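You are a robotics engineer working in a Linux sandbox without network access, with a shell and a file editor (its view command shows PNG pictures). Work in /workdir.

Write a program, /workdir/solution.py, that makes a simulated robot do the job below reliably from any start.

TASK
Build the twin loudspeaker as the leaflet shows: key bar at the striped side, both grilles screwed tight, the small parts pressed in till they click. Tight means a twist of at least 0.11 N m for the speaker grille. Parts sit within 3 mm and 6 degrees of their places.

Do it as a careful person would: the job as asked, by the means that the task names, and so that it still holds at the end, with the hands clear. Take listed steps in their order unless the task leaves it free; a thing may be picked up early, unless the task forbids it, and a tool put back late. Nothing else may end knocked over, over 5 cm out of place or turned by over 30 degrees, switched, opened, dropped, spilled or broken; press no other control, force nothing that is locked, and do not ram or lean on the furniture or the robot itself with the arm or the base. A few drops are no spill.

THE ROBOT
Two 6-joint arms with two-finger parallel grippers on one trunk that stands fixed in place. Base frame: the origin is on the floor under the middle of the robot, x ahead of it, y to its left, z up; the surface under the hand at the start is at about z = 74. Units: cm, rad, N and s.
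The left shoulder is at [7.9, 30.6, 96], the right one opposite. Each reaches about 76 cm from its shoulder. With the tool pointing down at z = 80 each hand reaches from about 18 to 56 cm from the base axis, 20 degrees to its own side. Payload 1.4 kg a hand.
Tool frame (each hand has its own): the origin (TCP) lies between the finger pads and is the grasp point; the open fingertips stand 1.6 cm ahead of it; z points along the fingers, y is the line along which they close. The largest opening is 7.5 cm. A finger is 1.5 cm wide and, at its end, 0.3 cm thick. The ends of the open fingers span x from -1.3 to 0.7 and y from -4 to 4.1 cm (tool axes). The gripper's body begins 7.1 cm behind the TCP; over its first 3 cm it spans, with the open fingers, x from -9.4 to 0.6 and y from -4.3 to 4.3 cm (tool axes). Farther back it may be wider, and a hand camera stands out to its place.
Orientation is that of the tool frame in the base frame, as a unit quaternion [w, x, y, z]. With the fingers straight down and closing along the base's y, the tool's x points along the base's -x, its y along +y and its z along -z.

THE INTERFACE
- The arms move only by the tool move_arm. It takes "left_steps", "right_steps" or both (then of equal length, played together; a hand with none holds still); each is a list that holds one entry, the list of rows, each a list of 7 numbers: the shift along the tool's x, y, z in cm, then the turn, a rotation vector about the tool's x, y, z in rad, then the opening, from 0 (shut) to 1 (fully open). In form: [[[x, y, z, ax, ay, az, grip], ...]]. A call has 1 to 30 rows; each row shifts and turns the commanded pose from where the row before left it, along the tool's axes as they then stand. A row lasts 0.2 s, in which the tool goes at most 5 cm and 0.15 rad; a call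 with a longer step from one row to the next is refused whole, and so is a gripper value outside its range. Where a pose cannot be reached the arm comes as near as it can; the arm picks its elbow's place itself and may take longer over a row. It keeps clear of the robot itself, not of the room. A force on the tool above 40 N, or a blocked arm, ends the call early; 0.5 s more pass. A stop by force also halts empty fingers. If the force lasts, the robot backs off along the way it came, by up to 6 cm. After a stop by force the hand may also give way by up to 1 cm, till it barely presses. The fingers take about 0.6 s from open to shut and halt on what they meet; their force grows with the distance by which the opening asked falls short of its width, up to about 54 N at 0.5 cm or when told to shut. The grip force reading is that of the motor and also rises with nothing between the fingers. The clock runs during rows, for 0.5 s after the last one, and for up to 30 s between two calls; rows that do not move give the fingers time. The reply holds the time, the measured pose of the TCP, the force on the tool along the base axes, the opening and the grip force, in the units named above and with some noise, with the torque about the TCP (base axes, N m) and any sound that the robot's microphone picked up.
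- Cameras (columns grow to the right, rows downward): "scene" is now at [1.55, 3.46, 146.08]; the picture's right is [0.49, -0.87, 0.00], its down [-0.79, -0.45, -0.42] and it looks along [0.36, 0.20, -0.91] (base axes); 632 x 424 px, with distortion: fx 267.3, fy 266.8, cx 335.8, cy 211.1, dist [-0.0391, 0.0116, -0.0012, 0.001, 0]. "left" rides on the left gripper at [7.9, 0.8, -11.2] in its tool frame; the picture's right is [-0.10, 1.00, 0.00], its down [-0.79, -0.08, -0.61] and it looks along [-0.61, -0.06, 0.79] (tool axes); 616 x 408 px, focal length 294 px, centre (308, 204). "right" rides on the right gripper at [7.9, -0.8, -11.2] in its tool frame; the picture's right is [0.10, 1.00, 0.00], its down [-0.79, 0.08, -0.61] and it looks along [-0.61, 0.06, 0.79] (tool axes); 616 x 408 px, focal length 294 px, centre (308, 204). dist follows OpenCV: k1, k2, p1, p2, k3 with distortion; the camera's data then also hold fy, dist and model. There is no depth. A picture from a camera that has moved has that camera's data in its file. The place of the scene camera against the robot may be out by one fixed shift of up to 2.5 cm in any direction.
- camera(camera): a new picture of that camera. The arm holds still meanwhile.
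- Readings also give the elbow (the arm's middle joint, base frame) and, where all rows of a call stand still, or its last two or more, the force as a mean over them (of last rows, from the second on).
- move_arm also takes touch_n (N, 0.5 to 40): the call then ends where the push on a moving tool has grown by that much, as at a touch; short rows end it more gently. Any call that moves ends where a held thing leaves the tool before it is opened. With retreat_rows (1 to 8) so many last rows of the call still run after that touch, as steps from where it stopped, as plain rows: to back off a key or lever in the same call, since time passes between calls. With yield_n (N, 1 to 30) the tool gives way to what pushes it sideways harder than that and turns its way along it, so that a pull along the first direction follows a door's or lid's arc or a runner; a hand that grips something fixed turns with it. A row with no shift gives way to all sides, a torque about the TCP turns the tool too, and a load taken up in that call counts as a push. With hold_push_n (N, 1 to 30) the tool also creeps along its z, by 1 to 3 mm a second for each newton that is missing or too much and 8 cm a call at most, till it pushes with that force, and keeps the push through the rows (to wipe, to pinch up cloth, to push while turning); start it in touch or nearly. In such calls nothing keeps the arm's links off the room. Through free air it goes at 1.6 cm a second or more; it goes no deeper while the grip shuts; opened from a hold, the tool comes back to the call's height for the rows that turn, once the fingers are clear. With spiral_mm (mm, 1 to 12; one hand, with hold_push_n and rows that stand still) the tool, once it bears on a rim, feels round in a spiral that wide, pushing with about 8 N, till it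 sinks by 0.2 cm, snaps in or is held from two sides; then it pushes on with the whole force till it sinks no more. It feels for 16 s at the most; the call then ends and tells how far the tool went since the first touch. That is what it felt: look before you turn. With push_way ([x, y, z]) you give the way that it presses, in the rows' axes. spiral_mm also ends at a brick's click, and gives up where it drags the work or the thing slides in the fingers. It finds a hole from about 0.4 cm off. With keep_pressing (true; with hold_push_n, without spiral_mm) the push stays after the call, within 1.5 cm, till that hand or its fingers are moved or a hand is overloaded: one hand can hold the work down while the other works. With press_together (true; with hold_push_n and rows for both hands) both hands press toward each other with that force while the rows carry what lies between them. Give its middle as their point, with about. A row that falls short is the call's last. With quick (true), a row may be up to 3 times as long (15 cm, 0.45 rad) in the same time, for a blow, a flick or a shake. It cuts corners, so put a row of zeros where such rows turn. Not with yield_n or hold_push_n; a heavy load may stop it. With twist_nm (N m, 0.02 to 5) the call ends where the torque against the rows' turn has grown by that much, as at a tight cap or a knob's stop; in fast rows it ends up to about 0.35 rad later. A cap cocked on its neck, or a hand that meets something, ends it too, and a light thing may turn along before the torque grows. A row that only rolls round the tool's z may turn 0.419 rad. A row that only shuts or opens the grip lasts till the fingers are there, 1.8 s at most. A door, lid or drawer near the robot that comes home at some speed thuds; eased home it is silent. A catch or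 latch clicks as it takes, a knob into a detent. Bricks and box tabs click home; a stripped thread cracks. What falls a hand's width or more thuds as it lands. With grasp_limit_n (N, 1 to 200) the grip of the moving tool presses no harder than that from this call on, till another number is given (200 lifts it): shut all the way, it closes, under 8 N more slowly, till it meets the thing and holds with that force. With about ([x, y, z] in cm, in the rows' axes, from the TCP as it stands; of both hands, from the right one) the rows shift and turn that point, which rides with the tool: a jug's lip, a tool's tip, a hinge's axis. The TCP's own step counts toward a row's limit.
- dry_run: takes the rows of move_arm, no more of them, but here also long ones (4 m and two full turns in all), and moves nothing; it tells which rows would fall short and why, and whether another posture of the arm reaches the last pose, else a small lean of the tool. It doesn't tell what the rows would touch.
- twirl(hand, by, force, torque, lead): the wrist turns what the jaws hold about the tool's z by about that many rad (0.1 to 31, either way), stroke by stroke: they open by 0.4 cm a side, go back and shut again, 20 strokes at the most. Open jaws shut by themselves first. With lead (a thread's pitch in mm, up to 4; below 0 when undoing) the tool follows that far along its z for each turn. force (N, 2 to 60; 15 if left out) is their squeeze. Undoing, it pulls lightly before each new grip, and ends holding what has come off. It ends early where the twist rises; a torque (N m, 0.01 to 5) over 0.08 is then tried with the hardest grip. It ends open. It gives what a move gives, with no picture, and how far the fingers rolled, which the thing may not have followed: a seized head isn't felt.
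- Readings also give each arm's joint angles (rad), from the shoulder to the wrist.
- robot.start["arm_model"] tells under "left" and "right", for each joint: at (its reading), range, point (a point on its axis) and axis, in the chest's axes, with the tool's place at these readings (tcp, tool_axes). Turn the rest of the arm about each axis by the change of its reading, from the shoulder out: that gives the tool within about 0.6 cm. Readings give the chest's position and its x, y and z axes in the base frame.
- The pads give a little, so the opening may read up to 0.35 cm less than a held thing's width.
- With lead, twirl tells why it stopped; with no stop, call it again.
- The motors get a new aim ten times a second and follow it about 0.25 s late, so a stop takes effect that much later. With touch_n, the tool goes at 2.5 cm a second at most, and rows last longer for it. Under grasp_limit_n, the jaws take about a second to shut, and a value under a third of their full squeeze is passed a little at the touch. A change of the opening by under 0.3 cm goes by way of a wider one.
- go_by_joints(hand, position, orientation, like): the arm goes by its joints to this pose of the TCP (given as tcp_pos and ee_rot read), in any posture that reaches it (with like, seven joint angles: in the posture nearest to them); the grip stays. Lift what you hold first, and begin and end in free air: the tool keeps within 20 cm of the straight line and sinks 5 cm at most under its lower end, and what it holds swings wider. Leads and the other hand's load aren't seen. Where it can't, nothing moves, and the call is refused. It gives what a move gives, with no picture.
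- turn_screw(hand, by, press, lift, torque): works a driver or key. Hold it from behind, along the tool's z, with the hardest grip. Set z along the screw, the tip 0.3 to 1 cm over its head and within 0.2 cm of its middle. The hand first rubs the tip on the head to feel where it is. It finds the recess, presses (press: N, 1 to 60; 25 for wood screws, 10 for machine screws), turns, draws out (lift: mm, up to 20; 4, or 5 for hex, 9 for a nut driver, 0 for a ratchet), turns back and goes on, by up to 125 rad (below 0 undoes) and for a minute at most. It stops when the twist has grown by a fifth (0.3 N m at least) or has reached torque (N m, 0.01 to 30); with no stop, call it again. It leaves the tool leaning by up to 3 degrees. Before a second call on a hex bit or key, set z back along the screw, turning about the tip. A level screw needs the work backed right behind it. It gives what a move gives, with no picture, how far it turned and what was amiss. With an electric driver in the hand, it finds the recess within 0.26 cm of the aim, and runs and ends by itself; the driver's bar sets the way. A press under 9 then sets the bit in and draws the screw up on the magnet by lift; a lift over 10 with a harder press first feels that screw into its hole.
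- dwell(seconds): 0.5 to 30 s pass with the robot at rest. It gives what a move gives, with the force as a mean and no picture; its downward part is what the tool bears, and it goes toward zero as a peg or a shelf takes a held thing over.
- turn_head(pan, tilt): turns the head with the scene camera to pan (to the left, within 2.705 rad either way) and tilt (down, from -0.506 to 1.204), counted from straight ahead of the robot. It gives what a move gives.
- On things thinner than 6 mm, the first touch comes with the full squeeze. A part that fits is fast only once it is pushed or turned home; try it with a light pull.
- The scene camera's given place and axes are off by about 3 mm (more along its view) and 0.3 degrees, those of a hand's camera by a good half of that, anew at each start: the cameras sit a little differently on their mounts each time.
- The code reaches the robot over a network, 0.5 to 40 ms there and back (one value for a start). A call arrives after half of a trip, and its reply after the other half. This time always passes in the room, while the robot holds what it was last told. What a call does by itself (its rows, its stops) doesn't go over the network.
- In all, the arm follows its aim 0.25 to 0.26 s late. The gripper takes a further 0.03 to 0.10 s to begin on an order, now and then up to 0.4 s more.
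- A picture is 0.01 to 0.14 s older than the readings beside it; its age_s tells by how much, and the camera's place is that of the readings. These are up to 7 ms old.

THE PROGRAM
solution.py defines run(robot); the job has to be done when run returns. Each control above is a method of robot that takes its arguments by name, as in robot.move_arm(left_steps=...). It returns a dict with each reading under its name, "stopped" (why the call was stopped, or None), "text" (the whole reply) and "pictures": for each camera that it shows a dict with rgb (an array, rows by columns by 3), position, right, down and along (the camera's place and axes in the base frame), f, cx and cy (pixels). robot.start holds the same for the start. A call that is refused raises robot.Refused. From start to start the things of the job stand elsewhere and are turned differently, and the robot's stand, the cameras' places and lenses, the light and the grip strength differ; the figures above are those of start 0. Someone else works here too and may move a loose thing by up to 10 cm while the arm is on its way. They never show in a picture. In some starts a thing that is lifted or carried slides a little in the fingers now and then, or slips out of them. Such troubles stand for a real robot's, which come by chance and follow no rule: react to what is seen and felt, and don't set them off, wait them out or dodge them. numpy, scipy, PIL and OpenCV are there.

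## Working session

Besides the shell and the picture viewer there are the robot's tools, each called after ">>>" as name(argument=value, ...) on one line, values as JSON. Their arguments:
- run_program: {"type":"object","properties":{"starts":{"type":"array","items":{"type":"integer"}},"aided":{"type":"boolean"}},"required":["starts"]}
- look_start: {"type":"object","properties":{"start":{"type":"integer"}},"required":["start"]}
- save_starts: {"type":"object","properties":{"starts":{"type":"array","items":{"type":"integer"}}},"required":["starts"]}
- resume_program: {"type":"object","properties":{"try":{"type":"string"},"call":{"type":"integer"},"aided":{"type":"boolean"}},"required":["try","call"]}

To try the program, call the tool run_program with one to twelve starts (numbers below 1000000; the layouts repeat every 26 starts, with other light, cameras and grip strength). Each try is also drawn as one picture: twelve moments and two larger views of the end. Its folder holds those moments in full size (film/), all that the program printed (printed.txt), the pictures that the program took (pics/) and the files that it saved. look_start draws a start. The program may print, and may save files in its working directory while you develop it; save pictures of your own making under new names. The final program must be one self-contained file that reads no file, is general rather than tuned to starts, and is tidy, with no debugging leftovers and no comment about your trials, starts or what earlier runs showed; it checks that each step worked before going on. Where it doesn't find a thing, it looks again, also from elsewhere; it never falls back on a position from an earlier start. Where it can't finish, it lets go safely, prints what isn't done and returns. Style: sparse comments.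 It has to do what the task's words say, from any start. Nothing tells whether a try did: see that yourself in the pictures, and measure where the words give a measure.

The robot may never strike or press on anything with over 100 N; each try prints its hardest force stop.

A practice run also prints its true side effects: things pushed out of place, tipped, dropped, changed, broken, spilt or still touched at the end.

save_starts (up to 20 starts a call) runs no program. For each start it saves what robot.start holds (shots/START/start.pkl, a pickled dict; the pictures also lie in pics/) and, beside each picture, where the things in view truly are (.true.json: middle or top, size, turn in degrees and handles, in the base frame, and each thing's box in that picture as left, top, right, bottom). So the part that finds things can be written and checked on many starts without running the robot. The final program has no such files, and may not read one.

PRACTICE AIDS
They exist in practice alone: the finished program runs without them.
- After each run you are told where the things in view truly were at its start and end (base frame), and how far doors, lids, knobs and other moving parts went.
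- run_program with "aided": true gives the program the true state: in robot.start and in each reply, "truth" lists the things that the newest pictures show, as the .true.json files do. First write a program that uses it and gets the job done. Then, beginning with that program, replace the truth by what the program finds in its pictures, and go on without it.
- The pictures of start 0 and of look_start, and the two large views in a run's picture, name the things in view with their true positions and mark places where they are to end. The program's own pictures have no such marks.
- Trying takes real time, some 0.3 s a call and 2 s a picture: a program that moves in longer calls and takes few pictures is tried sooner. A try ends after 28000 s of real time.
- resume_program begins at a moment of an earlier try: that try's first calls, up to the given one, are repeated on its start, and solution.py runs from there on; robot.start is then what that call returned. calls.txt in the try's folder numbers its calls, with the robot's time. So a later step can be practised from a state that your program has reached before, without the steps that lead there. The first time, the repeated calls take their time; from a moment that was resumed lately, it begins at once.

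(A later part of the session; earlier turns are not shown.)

```bash
cd /workdir && wc -l src/*.py && cat mk.sh && cat dev/t2.py && cat dev/dbg.py
```

```text
   151 src/a_geom.py
   339 src/b_track.py
    60 src/c_hand.py
   196 src/d_parts.py
    78 src/e_belief.py
   285 src/f_arm.py
   109 src/g_things.py
   219 src/h_find.py
   162 src/i_sight.py
   322 src/j_motion.py
   288 src/k_plan.py
   460 src/l_handle.py
   285 src/m_job.py
  2954 total
#!/bin/bash
# concatenate src (+ an optional dev file that overrides run) into solution.py
cat src/*.py "$@" > solution.py; python -m py_compile solution.py
class Cap(Exception): pass
def run(robot):
    robot=Spy(robot);W=Job(robot)
    _f=globals()['flush']
    def capped():
        _f()
        if time.time()-T0>2350 and not getattr(W,'capped',0): W.capped=1;raise Cap()
    globals()['flush']=capped
    try:
        W.get_ready();print(W.things)
        print({k:len(W.named(k))-K.count for k,K in KINDS.items() if len(W.named(k))!=K.count},[(t,round(np.degrees(t.pose.tilt))) for t in W.things if t.pose.tilt>.1]);save(W,'inspected')
        W.attempt(W.bring_case);save(W,'case')
        for seat in W.plan:
            try: W.attempt(W.fit,seat);save(W,seat.name)
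            except Trouble:
                traceback.print_exc();save(W,'failed '+seat.name)
                if seat.name in('amplifier','baffle'): raise
                W.recover(None)
        W.finish();save(W,'end')
    except Exception: traceback.print_exc();save(W,'failed')
    flush()

import pickle,time,traceback,os
np.set_printoptions(precision=2,suppress=True,linewidth=190)
say=print
NAME={'push rivet':'rivet','speaker grille':'grille','speaker driver':'driver','bass tube':'tube','radio module':'radio','amplifier board':'amplifier','tweeter':'tweeter','red button':'red','yellow button':'yellow','white button':'white','damping pad':'pad','battery pack':'battery','speaker case':'case','baffle plate':'baffle','volume knob':'knob'}
class Spy:
    def __init__(s,robot,n=0): s.r=robot;s.n=n;s.start=robot.start;s.Refused=robot.Refused;s.log=[];s.truth=robot.start.get('truth',[]);s.W=None
    def __getattr__(s,k):
        f=getattr(s.r,k)
        def g(**kw):
            flush();s.n+=1;r=f(**kw)
            if 'truth' in r: s.truth=r['truth']
            if k!='camera':
                lines=[l for l in r['text'].split('\n') if l.strip() and not l.startswith(('clock','left_','right_','chest','head pan','truth','stops so far')) and 'joints allow' not in l]
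                if lines: print('  #%d'%s.n,k,' | '.join(lines)[:400])
                s.log.append((s.n,k,{a:b for a,b in kw.items() if 'steps' not in a},{a:b for a,b in r.items() if a not in('pictures','text','truth')}))
            return r
        return g
    def __getstate__(s): return {'n':s.n}
    def __setstate__(s,d): s.__dict__.update(d)
VIEWS=[];AIMS=[]
_view=Arm.view
def _v(self,pic=None):
    flush();v=_view(self,pic);VIEWS.append((self.robot.n,v,self.belief));return v
Arm.view=_v
_play=Arm.play
def _p(self,path,*a,**k):
    flush();ok=_play(self,path,*a,**k);AIMS.append((self.robot.n,self.side,ok,self.aim.copy(),self.q.copy(),self.bias.copy(),self.force.copy(),np.array(self.reply[self.side+'_ft_torque'])));return ok
Arm.play=_p
_rs=Arm.resync
def _r(self,q):
    a=self.q.copy();_rs(self,q);AIMS.append((self.robot.n,self.side,2,self.aim.copy(),self.q.copy(),self.bias.copy(),self.force.copy(),np.array(self.reply[self.side+'_ft_torque'])))
Arm.resync=_r
def flush():
    while VIEWS:
        n,v,B=VIEWS.pop();k=1.5
        pickle.dump(dict(cam=(v.cam.p,v.cam.R),blind=np.packbits(v.blind),rgb=cv2.imencode('.png',v.rgb)[1],f=v.f,c=v.c,dist=v.dist,side=getattr(v.owner,'side','head'),
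            things=[(t.name,t.pose.p,t.pose.R,t.sure,t.fitted,isinstance(t.parent,Arm)) for t in B.things]),open('v%04d.pkl'%n,'wb'))
        im=cv2.resize((255*(v.rgb/255.)**.75).astype(np.uint8),None,fx=k,fy=k,interpolation=cv2.INTER_CUBIC)
        for t in B.things:
            if t.name=='leaflet' or norm(t.centre-v.cam.p)>42: continue
            for u in v.outline(t.shape,t.pose,[(o.shape,o.pose,-.012) for o in B.things if o is not t and o.name in('case','baffle') and norm(o.centre-t.centre)<25])[1][::2]:
                cv2.circle(im,tuple(np.rint(((u+.5)*k-.5)*8).astype(int)),5,(255,0,255) if t.sure else (255,140,0),-1,cv2.LINE_AA,3)
        im=im[:450][::-1,::-1].copy();cv2.putText(im,str(n),(5,20),0,.7,(255,255,0),2)
        cv2.imwrite('o%04d.jpg'%n,im[...,::-1],[1,88])
def compare(W,truth,names=None):
    out=[]
    for t in truth:
        n=NAME.get(t['name'],t['name']);c=[u for u in W.things if u.name==n]
        if names and n not in names: continue
        if not c: out.append(n+' none');continue
        def mid(u): H=u.kind.hull;return u.pose((H.min(0)+H.max(0))/2)
        u=min(c,key=lambda u:norm(mid(u)-t['centre']));per=u.kind.period
        out.append('%s %s%s'%(n[:4],np.round((mid(u)-t['centre'])*10).astype(int),' %.0f'%np.degrees(wrap(u.pose.yaw-np.radians(t['yaw']),per)) if per else ''))
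    return '; '.join(out)
import io
class Pk(pickle.Pickler):
    def persistent_id(s,o):
        if isinstance(o,Spy): return ('robot',)
        if isinstance(o,Kind): return ('kind',[k for k in KINDS if KINDS[k] is o][0])
        if isinstance(o,Shape): return ('seated',[k for k in SEATED if SEATED[k] is o][0]) if any(o is s for s in SEATED.values()) else ('shape',[k for k in KINDS if KINDS[k].shape is o][0])
        if isinstance(o,type) and o.__name__ in globals() and globals()[o.__name__] is o and o.__module__ not in('scipy.spatial.transform._rotation',): return ('class',o.__name__)
        if isinstance(o,dict) and 'pictures' in o: return ('reply',{k:v for k,v in o.items() if k not in('pictures','truth')})
def load(path,robot):
    class Up(pickle.Unpickler):
        def persistent_load(s,p):
            return robot if p[0]=='robot' else KINDS[p[1]] if p[0]=='kind' else SEATED[(p+('baffle',))[1]] if p[0]=='seated' else KINDS[p[1]].shape if p[0]=='shape' else globals()[p[1]] if p[0]=='class' else p[1]
    robot.n=int(path.split('_')[-1][:-4]);W=Up(open(path,'rb')).load()
    if int(path.split('runs/')[1][:3])<35:
        for a in W.arms: a.told=[]
    for a in W.arms: a.__dict__.setdefault('adrift',False);a.__dict__.setdefault('hold',None);a.__dict__.setdefault('clicks',0);a.__dict__.setdefault('drag',np.zeros(6))
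    W.__dict__.setdefault('failed_grips',[]);W.__dict__.setdefault('wary',True)
    for t in W.things:
        for k,v in dict(lead=0.,home=t.local,turned=0.,twists=[],looks=[],guesses=[]).items(): t.__dict__.setdefault(k,v)
    for t in W.things: t.__dict__.setdefault('clicked',False);t.__dict__.setdefault('astray',False)
    W.__dict__.setdefault('unseen',np.full(len(CELLS),.2));W.arms[0].body,W.arms[0].room=body_points('left');W.arms[1].body,W.arms[1].room=body_points('right')
    return W
def save(W,tag):
    flush();r=W.robot
    for t in W.things: t.looks,t.guesses=[],[]
    pickle.dump(AIMS,open('aims.pkl','wb'));Pk(open('state_%d.pkl'%r.n,'wb')).dump(W);print('== state',tag,'after call',r.n,'real %.0f s, cpu %.0f'%(time.time()-T0,time.process_time()))
T0=time.time()
```

```bash
cd /workdir && cat src/m_job.py
```

```text
# ---------------------------------------------------------------- the job

FLOOR = 0.57


class Job(Handler):
    plan = ()

    def seats(self):
        """The leaflet's steps, one after the other."""
        case = self.named("case")[0]
        board, baffle = Seat("amplifier", case, (4.8, -1.4, 0.92), 0.76, 0.06), Seat("baffle", case, (0, 0, DECK), 0.6, 0.11)
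        out = [Seat("pad", case, (x, 3.8, FLOOR), 0.9, 0.2) for x in (-5, 5)]
        out += [Seat("battery", case, (-4.8, -1.4, FLOOR), 0.8, 0.18), board,
                Seat("radio", board, (*SOCKET, 0.3), 0.53, 0.04, (1.38, 0)), baffle]
        out += [Seat("rivet", baffle, (*p, 0.55 - 1.355), 1.305, 0.06, (1.98, 0)) for p in POSTS]
        out += [Seat("driver", baffle, (*c, 0.5 - 2.31), 0.42, 0.11) for c in COLLARS]
        out += [Seat("grille", baffle, (*c, 0.92), 0.15, 0.1, thread=0.3) for c in COLLARS]
        out += [Seat("tube", baffle, (0, -0.5, 0.5 - 2.8), 2.8, 0.05, (3.4, 1.85)),
                Seat("tweeter", baffle, (0, 3.3, 0.5 - 1.11), 1.11, 0.05, (1.73, 1.85))]
        return out + [Seat(name, baffle, (KEYS[name], -3.8, 1.4 - 0.82), 0.82, 0.06, (2.15 if name == "knob" else 1.55, 0))
                      for name in ("knob", "yellow", "white", "red")]

    def missing(self, names=KINDS):
        return [name for name in names if name != "leaflet" and len(self.named(name)) < KINDS[name].count]

    def sweep_table(self, names, least, region=True):
        """Look where the least has been seen so far, till nothing is missing or that is no longer worth it."""
        reach = np.min([norm(CELLS[:, :2] - shoulder(side)[:2]) for side in SIDES], 0)
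        free, eyes = (self.inland(CELLS) > 1) & (reach < 79) & region, []
        for t in self.things:
            if t.name in LARGE:
                Q = t.pose.inv(CELLS)[:, :2]
                free &= ((Q < t.kind.hull.min(0)[:2] - 1) | (Q > t.kind.hull.max(0)[:2] + 1)).any(1)
        cells = CELLS[free]
        apart = norm(cells[:, None] - cells)
        while self.missing(names) and len(eyes) < 24:
            worth = self.unseen[free] * (2 + np.exp(-(apart / 9) ** 2) @ self.unseen[free]) ** 0.5
            if worth.max(initial=0) < least:
                return
            point = cells[np.argmax(worth - (0.01 * norm(cells - eyes[-1]) if eyes else 0))]
            say("search", self.missing(names), point, "%.2f" % worth.max())
            view = self.look_at(point, 26, eyes)
            self.unseen[norm(CELLS - point) < 5] *= 0.4
            if view:
                eyes.append(view.cam.p)
                self.scan(view, 42)
                self.inspect()

    def doubt_surplus(self):
        for t in self.things:
            t.sure &= t.parent is not None or t.name in LARGE or len(self.named(t.name)) <= t.kind.count
        self.inspect(17)

    def search(self, names, spot=None, least=0.25):
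        """Look in ever more places till none of these kinds is missing."""
        if spot is not None:
            self.unseen = np.maximum(self.unseen, 0.15 + np.exp(-(norm(CELLS - spot) / 11) ** 2))
            self.sweep_table(names, 1.0, norm(CELLS - spot) < 16)
        for pan in (0, 0.55, -0.55):
            if self.missing(names):
                self.survey(pan)
                self.inspect()
        self.doubt_surplus()
        self.sweep_table(names, least)

    def refind(self, thing):
        """Find a large thing again after it has moved."""
        for pan in (0, 0.4, -0.4):
            for arm in self.arms:
                self.park(arm)
            self.robot.turn_head(pan=pan, tilt=1.0)
            thing.attach(None)
            thing.put(flat(*thing.pose.p[:2], thing.pose.yaw), 5.0, 0.3)
            if self.observe(self.head.view(), thing, 0.35).good:
                thing.stir(0.3, 0.02)
                view = self.look_at(thing.centre, 30, thing=thing)
                if view and self.observe(view, thing).good:
                    break
        thing.astray = False

    def put_away(self, arm):
        """Set down what the hand holds on a free spot."""
        thing, obstacles = arm.held, self.obstacles()
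        arm.hold.tool = thing.local.inv
        for R in thing.kind.rests:
            for _, spot, yaw in self.spots(thing, [arm])[:30]:
                for turn in np.arange(6) * PI / 3 if yaw is None else (yaw,):
                    place = self.placing(arm.hold, thing.kind, thing.kind.resting(*spot, rz(turn) @ R), obstacles)
                    if place:
                        return self.set_down(arm, place)
        raise Trouble("no place to put the %s down" % thing.name)

    def recover(self, lost):
        """Get the hands free, and find out where a thing has got to."""
        for arm in self.arms:
            if arm in self.unparked:
                self.rise(arm, 3)
            if arm.held:
                self.put_away(arm)
        if lost in self.things and lost.parent is not None:
            try:
                return self.locate(lost)
            except Lost as error:
                if error.args[0] is not lost:
                    raise
        if lost is not None and lost.name in LARGE:
            self.refind(lost)
        elif lost in self.things:
            self.forget(lost)
            self.search([lost.name], lost.centre)

    def attempt(self, step, *details):
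        lost, failed = [], False
        for _ in range(8):
            try:
                while failed:
                    self.recover(lost[-1] if lost else None)
                    lost = lost[:-1]
                    failed = bool(lost)
                for thing in [t for t in self.things if t.astray and t.parent is None]:
                    self.refind(thing)
                return step(*details)
            except Lost as error:
                print("Looking for the %s again." % error.args[0].name)
                say(traceback.format_exc(-2), self.robot.n)
                lost, failed = lost + [error.args[0]] * (error.args[0] not in lost), True
            except Trouble as error:
                if "nowhere" in str(error): raise
                print("Trying again: %s." % error)
                say(traceback.format_exc(-2), self.robot.n)
                failed = True
        raise Trouble("a step keeps failing")

    def shift(self, thing, grip, place):
        if grip is None:
            raise Trouble("no way to move the %s" % thing.name)
        say("shift", thing, grip.arm.side, "pitch %.0f" % np.degrees(pitch_of(thing.pose.R @ grip.tool.R)), place.pose.p, "tilt %.0f" % np.degrees(place.pose.tilt))
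        self.pick(thing, grip)
        self.set_down(grip.arm, place)

    def bring_case(self):
        case = self.named("case")[0]
        here, inside = case.local, [seat for seat in self.plan if seat.on is case and self.named(seat.name)]
        for cost, pose, blocking in self.bench_spots(case)[:60]:
            case.local = pose
            handy = all(self.accessible(seat, self.obstacles(*self.named(seat.name), *blocking)) for seat in inside)
            case.local = here
            if not handy:
                continue
            if pose is here:
                return
            if self.choose(case, pose, obstacles=self.obstacles(case, *blocking))[1]:
                say("case to", pose.p, np.degrees(pose.yaw), blocking, "cost %.1f" % cost)
                for thing in blocking:
                    self.shift(thing, *self.staging(thing, None, pose)[1:])
                return self.shift(case, *self.choose(case, pose)[1:])
        raise Trouble("no place for the case")

    def make_room(self, thing):
        """Have another look at a part that can't be gripped and at its neighbours, and move the nearest one away."""
        def neighbours():
            return sorted((t for t in self.things if t.name in SMALL and t.parent is None and norm(t.centre - spot) < 10),
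                          key=lambda t: norm(t.centre - spot) - t.kind.radius)

        spot = thing.centre
        count = len(neighbours())
        for t in neighbours():
            t.sure = False
        self.inspect(19)
        if len(neighbours()) == count:
            for t in neighbours():
                grip, place = self.staging(t)[1:]
                if grip:
                    return self.shift(t, grip, place)

    def fetch(self, seat):
        """Pick up a part for a seat, by way of other spots if it is far off or lies badly. Tells the hand and the place."""
        for moves in range(4):
            for again in range(2):
                if all(t.fitted for t in self.named(seat.name)):
                    self.unseen = np.maximum(self.unseen, 0.4 * again)
                    self.search([seat.name])
            loose = [t for t in self.named(seat.name) if not t.fitted]
            loose = [t for t in loose if t.parent is not None] or loose
            if not loose:
                raise Trouble("the %s is nowhere to be seen" % seat.name)
            cost, grip, place, thing = min([(*self.choose(t, seat.pose, seat.short, lean=seat.lean), t) for t in loose], key=lambda p: p[0])
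            if cost > 3.5 + moves:
                detour = min([(*self.staging(t, seat), t) for t in loose], key=lambda p: p[0])
                if detour[0] + 1.5 < cost:
                    self.shift(detour[3], *detour[1:3])
                    continue
                if grip is None:
                    self.make_room(thing)
                    continue
            say("fit", thing, grip.arm.side, "pitch %.0f" % np.degrees(pitch_of(thing.pose.R @ grip.tool.R)), "cost %.1f short %.1f" % (cost, place.short))
            local = seat.host.pose.inv @ place.pose
            self.pick(thing, grip)
            place.pose = seat.host.pose @ local
            return grip.arm, place
        raise Trouble("no way to fit the " + seat.name)

    def fit(self, seat):
        begun = [t for t in self.named(seat.name) if t.parent is seat.host and not t.fitted
                 and (t.turned > 0 if seat.thread else t.clicked or self.in_line(t, 0.6 * seat.depth * bool(seat.press)))]
        if begun:
            arm, thing = None, begun[0]
        else:
            arm, place = self.fetch(seat)
            thing = arm.held
            self.insert(arm, place, seat)
        self.make_fast(arm, thing, seat)
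        thing.local = thing.home.shifted(-seat.thread * UP)
        self.belief.reset(thing.at, [0.6 * seat.play, 0.6 * seat.play, 0.03, 0.003, 0.003, 0.6 * seat.play / thing.kind.radius])
        thing.fitted, seat.thing = True, thing

    def get_bearings(self):
        """Find the large things and calibrate the arms on them. Tells whether they stood still meanwhile."""
        surveys = [self.survey(pan) for pan in (0, 0.4, -0.4) if self.missing(LARGE)]
        if not self.named("case") or not self.named("baffle"):
            return False
        large = [t for t in self.things if t.name in ("case", "baffle", "rack")]
        x, y = np.mean([t.centre[:2] for t in large], 0)
        self.robot.turn_head(pan=float(np.arctan2(y, x)), tilt=1.0)
        before = self.head.view()
        where, good = self.taken(before, large, 2), all(self.calibrate(arm, 6) for arm in self.arms[::-1])
        for thing in large:
            eyes = []
            while good and thing.kind.period > PI and not thing.sure:
                view = len(eyes) < 5 and self.look_at(thing.centre, 25, eyes, thing)
                good = bool(view)
                if view:
                    eyes.append(view.cam.p)
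                    self.see_large(view)
        for arm in self.arms:
            self.park(arm)
        self.head.place_camera(surveys[0])
        self.find_table(surveys[0])
        change = cv2.blur(self.head.view().soft - before.soft, (3, 3))[where]
        say("bearings", good, (np.abs(change - np.median(change, 0)).max(1) > 20).sum(), self.robot.n)
        return good and (np.abs(change - np.median(change, 0)).max(1) > 20).sum() < 40

    def get_ready(self):
        for arm in self.arms:
            arm.find_fingers(arm.view(self.robot.start["pictures"][arm.side]))
        blank = self.belief.x.copy(), self.belief.P.copy()
        for _ in range(4):
            self.belief.restart(*blank)
            if self.get_bearings():
                break
        else:
            raise Trouble("the case and the baffle can't be made out")
        self.inspect()
        self.search(SMALL, least=1.9)
        self.plan, self.wary = self.seats(), True

    def build(self):
        self.get_ready()
        self.attempt(self.bring_case)
        for seat in self.plan:
            self.attempt(self.fit, seat)

    def finish(self):
        for arm in self.arms:
            try:
                if arm.held:
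                    self.rise(arm, 3)
                    self.put_away(arm)
                self.park(arm)
            except (Trouble, Lost, self.robot.Refused) as error:
                print("The %s hand isn't clear: %s." % (arm.side, error))


def run(robot):
    job = Job(robot)
    try:
        job.build()
    except (Trouble, Lost, robot.Refused) as error:
        print("Stopped: %s." % error)
    job.finish()
    undone = [seat.name for seat in job.plan if seat.thing is None] if job.plan else ["all parts"]
    print("Not fitted: %s." % ", ".join(undone) if undone else "The loudspeaker is built.")
```

```bash
cd /workdir && cat src/l_handle.py
```

```text
# ---------------------------------------------------------------- picking, placing and pressing

STEP, TURN_OPENING, THREAD = 0.13, 6.8, 3 * PI


def say(*words, **options):
    pass


class Handler(Planner):
    def move_to(self, arm, pose, speed=0.5):
        path = arm.line(pose)
        if path is None or not arm.lead(path, speed=speed):
            raise Trouble("the %s arm can't go straight on" % arm.side)

    def recognise(self, view, thing):
        if not (self.confirm(view, thing) if thing.name in SMALL and thing.parent is None else self.observe(view, thing).good):
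            raise Lost(thing)

    def see_hosts(self, view, host):
        """Observe the case and what is built into it, up to host."""
        fits = [self.observe(view, t) for t in lineage(host)]
        say("   hosts", fits, [round(f.surprise) for f in fits], end="")
        if max(f.count for f in fits) > 25 and not any(f.good for f in fits) \
                and not any(self.follow(view, t) for t in lineage(host) if t.name in LARGE):
            raise Lost(lineage(host)[0])

    def grasp(self, thing, grip, force):
        arm, up = grip.arm, way_out(thing.pose.R @ grip.onset.R)
        arm.grip = grip.opening / OPEN
        self.travel(arm, (thing.pose @ grip.onset).shifted(3 * up), True)
        view = arm.view()
        if thing.parent is None:
            self.see_large(view)
        else:
            self.see_hosts(view, thing.parent)
        self.recognise(view, thing)
        point, middle = grip.tool.inv(grip.point), grip.askew(grip.point)
        slack = (grip.opening - grip.width) / 2
        if slack < 0.55:
            high = (thing.pose @ grip.onset).shifted(1.2 * up)
            self.move_to(arm, high)
            arm.settle(high, [0.4 * slack, 0.4 * slack, 0.3], point=point, turn=0.02)
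            arm.glide(thing.pose(middle) + 0.25 * up - arm.tool(point), point)
        else:
            self.move_to(arm, (thing.pose @ grip.onset).shifted(0.35 * up))
        within = 0.07 if thing.kind.size < 4 else 0.12
        for again in range(3):
            arm.settle(thing.pose @ grip.onset, within, point=point, turn=0.02)
            if again < 2:
                self.observe(arm.view(), thing)
                if np.abs(arm.tool(point) - thing.pose(middle)).max() < 1.3 * within:
                    break
        miss = arm.tool(point) - thing.pose(middle)
        say("  grip miss", arm.tool.R.T @ miss * 10, end="")
        if norm(miss) > 0.45:
            raise Lost(thing)
        arm.set_grip(0, 6, grasp_limit_n=force)
        say("  width", arm.width, "of", grip.width, arm.reply[arm.side + "_gripper_force"], self.robot.n)
        if not -0.4 < arm.width - grip.width < 0.3 or arm.width < 0.1:
            arm.set_grip(grip.opening, 3)
            raise Lost(thing)

    def pick(self, thing, grip):
        """The pads centre the thing and square it."""
        arm = grip.arm
        self.failed_grips.append((arm, thing.pose @ grip.onset))
        self.grasp(thing, grip, 50 if thing.kind.mass > 0.1 else 25)
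        self.failed_grips.pop()
        thing.attach(arm)
        thing.local = thing.local @ grip.askew
        thing.stir(norm(rotv(grip.askew.R)), 0)
        thing.shape, arm.held, arm.hold, arm.load = thing.kind.shape, thing, grip, thing.kind.mass
        self.belief.loosen(thing.at, [0.04, 0.15, 0.03, 0.03, 0.015, 0.03 * bool(thing.kind.period)])
        local, way = thing.local, grip.tool.R[:, 1]
        rows = [np.r_[0, 1, 0, np.cross(local.R @ grip.point, [0, 1, 0])]]
        miss = [-local(grip.point)[1]]
        for axis in [UP] + [np.cross(UP, way)] * bool(thing.kind.period):
            rows.append(np.r_[0, 0, 0, np.cross(local.R @ axis, [0, 1, 0])])
            miss.append(-(local.R @ axis)[1])
        self.belief.know(self.belief.rows((thing.at, np.array(rows))), np.array(miss), [0.02, 0.015, 0.01][:len(rows)])
        arm.glide(1.2 * UP, thing.local.p)
        self.belief.loosen(thing.at, [0.03, 0.005, 0.03, 0.005, 0.03, 0.005])

    def let_go(self, arm, opening, host=None, push=0.0):
        """Ease off to a light push, open, and draw straight up."""
        if arm.held:
            arm.unload(host)
        arm.bear(push, [0, 0, TIP])
        arm.set_grip(opening, 3)
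        arm.glide(1.2 * UP, [0, 0, TIP])
        self.rise(arm, 1.5)

    def look_held(self, arm, host=None):
        """Look at the held thing, which may have slid between the pads, and at where it goes. Tells whether all is well."""
        view, thing = arm.view(), arm.held
        if host is None:
            self.see_large(view)
        else:
            self.see_hosts(view, host)
        others = self.covers(view, thing.centre, thing.kind.radius, thing)
        fit, kept = thing.sight(view, others, 0.35), self.belief.P.copy()
        if not fit.good or fit.match < 0.75 or fit.surprise > 15:
            for across, swing in ((0.06, 0.12), (0.4, 0.25))[:1 if fit.good else 2]:
                self.belief.loosen(thing.at, [across, 0.01, across, 0.01, swing, 0.01])
                self.belief.loosen_along(thing.at, 0.4 * arm.tool.R[2] * [1, 0, 1])
                slid = thing.sight(view, others)
                if slid.good and slid.match > max(fit.match + 0.15, 0.55 if fit.good else 0.48):
                    say("   SLID", fit, end="")
                    fit = slid
                    break
            else:
                self.belief.P = kept
        if fit.good:
            thing.accept(view, fit)
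        shown, whole = (view.outline(thing.shape, thing.pose, behind)[3].sum() for behind in (others, ()))
        say("   held", fit, "%.0f" % fit.surprise, thing.local.p, np.degrees(rotv(thing.pose.R)), "" if fit.good else "shown %.0f/%.0f" % (shown, whole), self.robot.n)
        return fit.good or shown < 0.65 * whole

    def carry(self, arm, goal, height, host=None):
        """Bring the held thing to a height over its goal, and look."""
        obstacles = self.obstacles()
        pts, room = self.carried_points(arm)
        tool = goal @ arm.held.local.inv
        while height < 8 and self.clearance(tool.shifted(height * UP)(pts), room, obstacles) < 0.9:
            height += 0.5
        q = arm.joints(tool, 0.0)
        if q is None:
            raise Trouble("out of reach")
        self.travel(arm, self.raised(arm, q, height), True)
        self.look_held(arm, host)

    def set_down(self, arm, place):
        grip, thing = arm.hold, arm.held
        self.carry(arm, place.pose, 2.0)
        foot, level = thing.local(thing.kind.centre * [1, 1, 0]), place.pose @ thing.local.inv
        pts, room = arm.points(grip.width)
        for share in np.linspace(0, 1, 5):
            R = rotm(share * (place.pose @ grip.tool).minus(level)[3:]) @ level.R
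            tool = Pose(level(foot) - R @ foot, R)
            tool.p[2] += TABLE - tool(thing.local(thing.kind.hull))[:, 2].min() if share else 0
            spare = (tool(pts)[:, 2] - room).min() - TABLE
            if spare > -0.12:
                break
        tool.p[2] += max(-spare - 0.1, 0)
        self.move_to(arm, tool.shifted(0.5 * UP))
        arm.settle(tool.shifted(0.3 * UP), [0.4, 0.4, 0.15], point=foot, turn=0.012)
        arm.glide((tool(foot)[2] - arm.tool(foot)[2] - 0.3) * UP, foot)
        say('  set down', (arm.tool(foot) - tool(foot)) * 10, np.degrees(rotv(thing.pose.R @ place.pose.R.T)))
        self.let_go(arm, place.opening)
        turn = wrap(heading(thing.pose.R @ grip.tool.R) - heading(place.pose.R @ grip.tool.R))
        thing.put(thing.kind.resting(*thing.centre[:2], rz(turn) @ place.pose.R), 0.3)
        self.recognise(arm.view(), thing)

    def look_past(self, arm, over, host):
        """A large part hides where it goes, so hold it aside, to the left and right, and look."""
        pts, room = self.carried_points(arm)
        for side in (2.5, -2.5):
            for back in (3.5, 2.0, 0.0):
                pose = over.shifted(side * over.R[:, 1] + back * unit(over.R[:, 0] * [1, 1, 0]))
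                if arm.line(pose) and self.clearance(pose(pts), room, self.obstacles()) > 0.6:
                    self.move_to(arm, pose)
                    self.look_held(arm, host)
                    break

    def lay_in(self, arm, host, local):
        """Lead a plate corner first into its seat, up against both walls, and lay it down."""
        def spot(height, inset):
            return host.pose(local(corner + [-side * inset, inset, height]))

        def tool(pose, height, inset):
            return (host.pose @ pose @ thing.local.inv).shifted(spot(height, inset) - spot(0, 0))

        thing = arm.held
        for side in (1, -1, 1, -1):
            corner = np.array([10.94 * side, -5.44, 0])
            tipped = local @ Pose(corner, rotm([0.046, 0.023 * side, 0])) @ Pose(-corner)
            for again in range(2):
                point, q = thing.local(corner), arm.joints(tool(tipped, 0.33, -0.11), 0.0)
                if q is None:
                    raise Trouble("out of reach")
                q[SMOOTH] += np.linalg.solve(arm.leverage(q, point)[:3, SMOOTH], spot(1.0, 0.25) - spot(0.33, -0.11))
                if not again:
                    self.move_to(arm, arm.model(q)[0], 0.25)
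                arm.settle(arm.model(q)[0], [0.1, 0.1, 0.15], point=point, turn=np.array([0.01, 0.01, 0.007]))
                if not again and not self.look_held(arm, host):
                    raise Trouble("the %s has shifted in the fingers" % thing.name)
            for height, inset in ((0.33, 0.25), (0.33, -0.28), (-0.05, -0.28)):
                arm.glide(spot(height, inset) - thing.pose(corner), point)
                say("  corner", (local.inv(host.pose.inv(thing.pose(corner))) - corner) * [-10 * side, 10, 10], np.degrees((host.pose.inv @ thing.pose).minus(local)[3:]), self.robot.n)
            self.move_to(arm, tool(local, -0.1, -0.15), 0.15)
            arm.bear(2, thing.local.p)
            off = (host.pose.inv @ thing.pose).minus(local)
            say("  laid", off[:3] * 10, np.degrees(off[3:]), arm.force, self.robot.n)
            if off[2] + 10.94 * abs(off[4]) + 5.44 * abs(off[3]) < 0.38:
                return
            self.move_to(arm, tool(local, 1.4, 0), 0.25)
            host.stir(0.1, 0.008)
            self.look_held(arm, host)
        raise Trouble("the %s doesn't go in" % thing.name)

    def enter(self, arm, place, seat, local):
        """Lead the held thing into its seat as far as the fingers let it."""
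        thing, host, clicks = arm.held, seat.host, arm.clicks

        def goal(height):
            return (host.pose @ local @ thing.local.inv).shifted(height * UP)

        def miss():
            return thing.pose.minus(host.pose @ local)

        def gone_in(force):
            """The readings run ahead of the hand by 0.3 mm for each newton that it presses."""
            return arm.clicks > clicks or miss()[2] < seat.depth - min(0.35, 0.5 * (seat.depth - low)) - 0.03 * force

        self.carry(arm, host.pose @ local, seat.depth + 1.5, host)
        if norm(thing.local.inv.minus(arm.hold.tool) * [1, 1, 1, 4, 4, 4]) > 0.6:
            arm.hold.tool = thing.local.inv
            anew = self.place(arm.hold, host.pose @ local, self.obstacles(thing), seat.short + 0.1)
            if anew is None or pitch_of(goal(0).R) > seat.lean + 0.4:
                raise Trouble("the %s has shifted in the fingers" % thing.name)
            place.short, place.opening = anew.short, anew.opening
        if thing.name in LARGE:
            self.look_past(arm, goal(seat.depth + 0.9), host)
            return self.lay_in(arm, host, local)
        low = max(seat.depth - 0.75, place.short - 0.15)
        fine, lean = np.clip(0.7 * seat.play, 0.05, 0.1), 0.022 if thing.kind.size < 4.5 else 0.012
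        turn = np.array([lean, lean, np.clip(0.5 * seat.play / thing.kind.radius, 0.005, 0.02) if thing.kind.period else 0.1])
        self.move_to(arm, goal(seat.depth + 0.6))
        away = unit((place.pose.p - arm.tool(arm.mount.p)) * [1, 1, 0])
        for aside in np.outer([0, 0, -0.12, 0.12, -0.24, 0.24], away):
            for again in range(3):
                arm.settle(goal(seat.depth + 0.25).shifted(aside), [fine, fine, 0.11], point=thing.local.p, turn=turn)
                if again < 2:
                    seen = self.look_held(arm, host)
                    if again and not seen:
                        raise Trouble("the %s has shifted in the fingers" % thing.name)
                    if seen and np.abs(miss()[:2] - aside[:2]).max() < 1.2 * fine and (np.abs(miss()[3:]) < 1.3 * turn).all():
                        break
            say("  aligned", miss()[:3] * 10, np.degrees(miss()[3:]), self.robot.n)
            arm.glide(low * UP + aside - miss()[:3], thing.local.p)
            say("  lowered", miss()[:3] * 10, np.degrees(miss()[3:]), "to", low * 10, self.robot.n)
            for force in (0, 4, 7) if seat.press else (0, 3.5):
                if force:
                    arm.bear(force, thing.local.p)
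                    say("  urged", force, miss()[:3] * 10, self.robot.n)
                inside = place.short > seat.depth - 0.3 or gone_in(force)
                if inside:
                    break
            else:
                arm.bear(0.5, thing.local.p)
                self.belief.loosen(thing.at, [0.03, 0.005, 0.03, 0.005, 0.005, 0.005])
                lineage(host)[0].stir(0.04, 0.003)
                self.look_held(arm, host)
                inside = gone_in(2)
            if inside:
                if miss()[2] > place.short + 0.9:
                    self.move_to(arm, goal(place.short + 0.3).shifted(miss()[:3] * [0.5, 0.5, 0]), 0.15)
                if low > place.short and miss()[2] > place.short + 0.1 * bool(force):
                    arm.glide((place.short - 0.2 - miss()[2]) * UP, thing.local.p)
                    say("  down", miss()[:3] * 10, np.degrees(miss()[3:]), self.robot.n)
                return
            if seat.play < 0.1 and 0 < miss()[2] - seat.depth < 0.4:
                self.belief.loosen_along(thing.at, 0.15 * unit(thing.local.p - arm.mount.p))
                self.belief.know((thing.errors() - carried(host.pose.p, thing.pose.p) @ host.errors())[2:3],
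                                 [seat.depth - miss()[2]], [0.05])
            say("  blocked", miss()[:3] * 10, np.degrees(miss()[3:]), self.robot.n)
            arm.glide((seat.depth + 0.35 - miss()[2]) * UP, thing.local.p)
        raise Trouble("the %s doesn't go in" % thing.name)

    def insert(self, arm, place, seat):
        """Leave the held thing in its seat: a grille with a first turn, a part that clicks in pushed as far as the fingers go."""
        thing, clicks = arm.held, arm.clicks
        thing.home = seat.host.pose.inv @ place.pose
        self.enter(arm, place, seat, thing.home)
        for force in (3,) if not seat.press or place.short > 0.05 else (6, 12, 18):
            if arm.clicks == clicks:
                arm.bear(force, thing.local.p)
                say("  bore", force, thing.pose.minus(seat.host.pose @ thing.home)[:3] * 10, arm.force, self.robot.n)
        if seat.thread:
            thing.turned = self.stroke(arm, thing, 1, most=9)[0]
        else:
            self.let_go(arm, place.opening, seat.host, 3.0 * (arm.clicks > clicks))
        thing.clicked = arm.clicks > clicks
        thing.shape = SEATED.get(thing.name, thing.shape)

    def make_fast(self, arm, thing, seat):
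        """Screw or press home a part that lies in its seat, and check it."""
        if seat.thread:
            arm = self.screw(thing, seat)
        for again in range(3 * bool(seat.press)):
            if not thing.clicked:
                self.check_seated(arm, thing, seat, 0.6 * seat.depth)
            elif again:
                break
            arm = self.press(thing, seat)
        if seat.press and not thing.clicked:
            raise Trouble("the %s doesn't click" % thing.name)
        self.check_seated(arm, thing, seat)

    def locate(self, thing):
        """Pin down a part on the case by looking from several sides."""
        eyes, good = [], 0
        self.belief.reset(thing.at, [0.4, 0.4, 0.5, 0.15, 0.15, 0.15 * bool(thing.kind.period) + 0.01])
        while good < 3:
            view = len(eyes) < 5 and self.look_at(thing.centre, 16 + thing.kind.size / 2, eyes, thing)
            if not view:
                raise Lost(thing)
            eyes.append(view.cam.p)
            self.see_hosts(view, thing.parent)
            if not good:
                others, matches, starts = self.covers(view, thing.centre, thing.kind.radius, thing), [], (thing.local, thing.home)
                for thing.local in starts:
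                    matches.append(thing.sight(view, others).match)
                thing.local = starts[np.argmax(matches)]
            fit = self.observe(view, thing, 0.5)
            good += fit.good
            say("  locate", fit, thing.local.p, np.degrees(rotv(thing.local.R)), self.robot.n)

    @staticmethod
    def in_line(thing, proud):
        off = thing.local.minus(thing.home)
        angle = norm(off[3:]) if thing.kind.period else thing.local.tilt
        return norm(off[:2]) < 0.25 and off[2] < 0.22 + proud and angle < 0.085 + 0.12 / thing.kind.size + 0.2 * proud

    def check_seated(self, arm, thing, seat, proud=0.0):
        """See that a part lies in its seat, or in line with it and so much higher at the most."""
        view, fits, local = arm.view() if arm else self.look_at(thing.centre, 20, thing=thing), [], thing.home
        if view is None:
            raise Lost(thing)
        swing = 1 / thing.kind.radius if thing.kind.period else 0.01
        snug = [0.6 * seat.play, 0.6 * seat.play, 0.04 + 0.4 * proud, 0.008 + 0.03 * proud, 0.008 + 0.03 * proud, 0.6 * seat.play * swing]
        lineage(seat.host)[0].stir(0.08, 0.006)
        self.see_hosts(view, seat.host)
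        thing.local = local.shifted((0.4 * proud - seat.thread) * UP)
        for sigma in ([0.3, 0.3, 0.4, 0.08, 0.08, 0.3 * swing], snug):
            self.belief.reset(thing.at, sigma)
            fits.append(thing.sight(view, self.covers(view, thing.centre, thing.kind.radius, thing), 0.4))
        say("  seated?", fits, [round(f.surprise) for f in fits], [((seat.host.pose.inv @ f.pose).minus(local) * [10, 10, 10, 57, 57, 57]).round(1) for f in fits], self.robot.n)
        if thing.clicked or fits[1].good and fits[1].match > fits[0].match - 0.12:
            return thing.accept(view, fits[1]) if proud and fits[1].good else None
        if fits[0].good:
            thing.local = seat.host.pose.inv @ fits[0].pose
        self.locate(thing)
        if not self.in_line(thing, proud):
            raise Trouble("the %s sits askew" % thing.name)

    def press(self, thing, seat):
        """Push a part home with the fingertips."""
        height, span = seat.press
        spot, obstacles, options = thing.pose([0, 0, height]), self.obstacles(thing), []
        for arm in self.arms:
            for turn in (heading(arm.tool.R), *(bearing(arm, spot)[0] + np.array(TURNS))):
                for pitch in (0.08, 0.17, 0.32, 0.46, 0.6):
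                    point = np.array([np.interp(pitch, [0.08, 0.25], [0.07, 0.45]), 0, 1.54])
                    R = stance(turn, pitch)
                    tool = Pose(spot - R @ point, R)
                    cost = self.strain(arm, tool) + 0.3 * norm(tool.minus(arm.tool)[3:]) + (arm not in self.unparked)
                    options.append((cost, arm, tool, point))
        for cost, arm, tool, point in sorted(options, key=lambda o: o[0]):
            if cost < np.inf and self.hand_gap(arm, tool.shifted(-0.2 * UP), span, obstacles) > 0.1:
                break
        else:
            raise Trouble("no way to press the " + thing.name)
        arm.grip, clicks = span / OPEN, arm.clicks - thing.clicked
        if norm(tool.minus(arm.tool) * [1, 1, 0.5, 5, 5, 5]) > 3:
            self.travel(arm, tool.shifted(2.5 * UP), True)
            view = arm.view()
            self.see_hosts(view, seat.host)
            self.observe(view, thing)
        else:
            arm.set_grip(span, 3)
        tool = Pose(thing.pose([0, 0, height]) - tool.R @ point, tool.R)
        self.move_to(arm, tool.shifted(0.6 * UP))
        arm.settle(tool.shifted(0.4 * UP), [0.08, 0.08, 0.2], point=point, turn=0.03)
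        arm.glide(tool(point) - arm.tool(point) - 0.35 * UP, point)
        for force in (2, 7, 13, 20, 27):
            if arm.clicks <= clicks or force <= (13 if thing.clicked else 7):
                low = seat.pose([0, 0, height])[2] - arm.tool(point)[2]
                if force == 7 and low < -0.2:
                    arm.glide((low - 0.3) * UP, point)
                arm.bear(force, point)
                say("  pressed", force, (arm.tool(point) - seat.pose([0, 0, height])) * 10, arm.force, self.robot.n)
        arm.bear(0, point)
        arm.grip = 3 / OPEN
        self.rise(arm, 2.5)
        thing.clicked = arm.clicks > clicks
        return arm

    def sweep(self, arm, tool, thing, way, obstacles):
        """Readings that turn the tool about a grille's axis, clockwise for way 1, as far as the hand is free."""
        axis, out = thing.pose.p, []
        for angle in np.arange(20) * STEP:
            pose = Pose(axis, rz(-way * angle)) @ Pose(-axis) @ tool
            q = arm.joints(pose, 0.06)
            if q is None or out and self.hand_gap(arm, pose, TURN_OPENING, obstacles) < 0.12:
                break
            out.append(q)
        return out

    def turning_grip(self, thing, way):
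        point, _, width, reach = thing.kind.grips[0]
        spot, obstacles, best = thing.pose(point), self.obstacles(thing), (np.inf, None)
        for arm in self.arms:
            for pitch in (0, 0.17, 0.32):
                for turn in np.arange(-2.0, 2.01, STEP):
                    R = stance(bearing(arm, spot)[0] + turn, pitch)
                    tool = Pose(spot - R @ [0.05 + 0.25 * np.sin(pitch), 0, reach], R)
                    cost = 0.4 * self.strain(arm, tool) + 3 * pitch + 0.3 * (arm not in self.unparked)
                    if cost - 20 * STEP < best[0] and self.hand_gap(arm, tool, TURN_OPENING, obstacles) > 0.17:
                        steps = len(self.sweep(arm, tool, thing, way, obstacles))
                        if steps > 3 and cost - steps * STEP < best[0]:
                            best = cost - steps * STEP, Grip(arm, thing.pose.inv @ tool, point, width, 0)
        if best[1] is None:
            raise Trouble("no room to turn the grille")
        best[1].opening = TURN_OPENING
        return best[1]

    def stroke(self, arm, thing, way, fine=False, most=20):
        """Turn the gripped grille, and let go. Tells how far it went and whether it has come tight."""
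        path, point = self.sweep(arm, arm.tool, thing, way, self.obstacles(thing))[:most], arm.tool.inv(thing.centre)
        aims = [arm.neutral(b) + np.clip((b - a) / np.radians(0.1), -1, 1) * arm.friction(b) + arm.spring(b, -3 * (1 + way) / 2 * UP, point)
                for a, b in zip(path, path[1:])]
        done, tight, twists = 0, False, thing.twists
        while done < len(aims) and not tight:
            leg = aims[done:done + (1 if fine else 3)]
            done += len(leg)
            if not arm.play(leg, speed=0.4):
                break
            twists.append(way * arm.twist)
            extra = np.array(twists[-3:]) - np.median(twists[:-3] or twists)
            tight = way > 0 and len(twists) > 5 and (extra.min() > 0.1 and extra.mean() > 0.15 or extra[1:].min() > 0.26)
        say("  stroke %.0f" % np.degrees(done * STEP), np.array(twists[-12:]), arm.width, self.robot.n)
        self.let_go(arm, TURN_OPENING, self.named("baffle")[0])
        self.named("case")[0].stir(*((0.25, 0.03) if tight else (0.06, 0.005)))
        return done * STEP, tight

    def screw(self, thing, seat):
        """Turn a grille on its collar till its twist rises. The pads slip before the case turns. Tells the last hand at it."""
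        stalls = 0
        while thing.turned < THREAD + 5 and stalls < 2:
            thing.local = thing.home.shifted(-seat.thread * min(thing.turned / THREAD, 1) * UP)
            self.belief.reset(thing.at, [0.06, 0.06, 0.06, 0.01, 0.01, 0.001])
            grip = self.turning_grip(thing, 1)
            self.grasp(thing, grip, 13 if thing.turned < THREAD + 1.2 and not stalls else 19)
            more, tight = self.stroke(grip.arm, thing, 1, fine=thing.turned > THREAD - 2.6)
            thing.turned += max(more, STEP)
            say("  turned %.0f" % np.degrees(thing.turned), tight)
            if tight and thing.turned > THREAD - 1.5:
                return grip.arm
            stalls += tight
        thing.turned = min(thing.turned, THREAD) + 1
        while thing.turned > 0:
            grip = self.turning_grip(thing, -1)
            self.grasp(thing, grip, 25)
            thing.turned -= max(self.stroke(grip.arm, thing, -1)[0], STEP)
        thing.local, thing.turned, thing.twists = thing.home, 0.0, []
        raise Trouble("the grille's thread hasn't taken")
```

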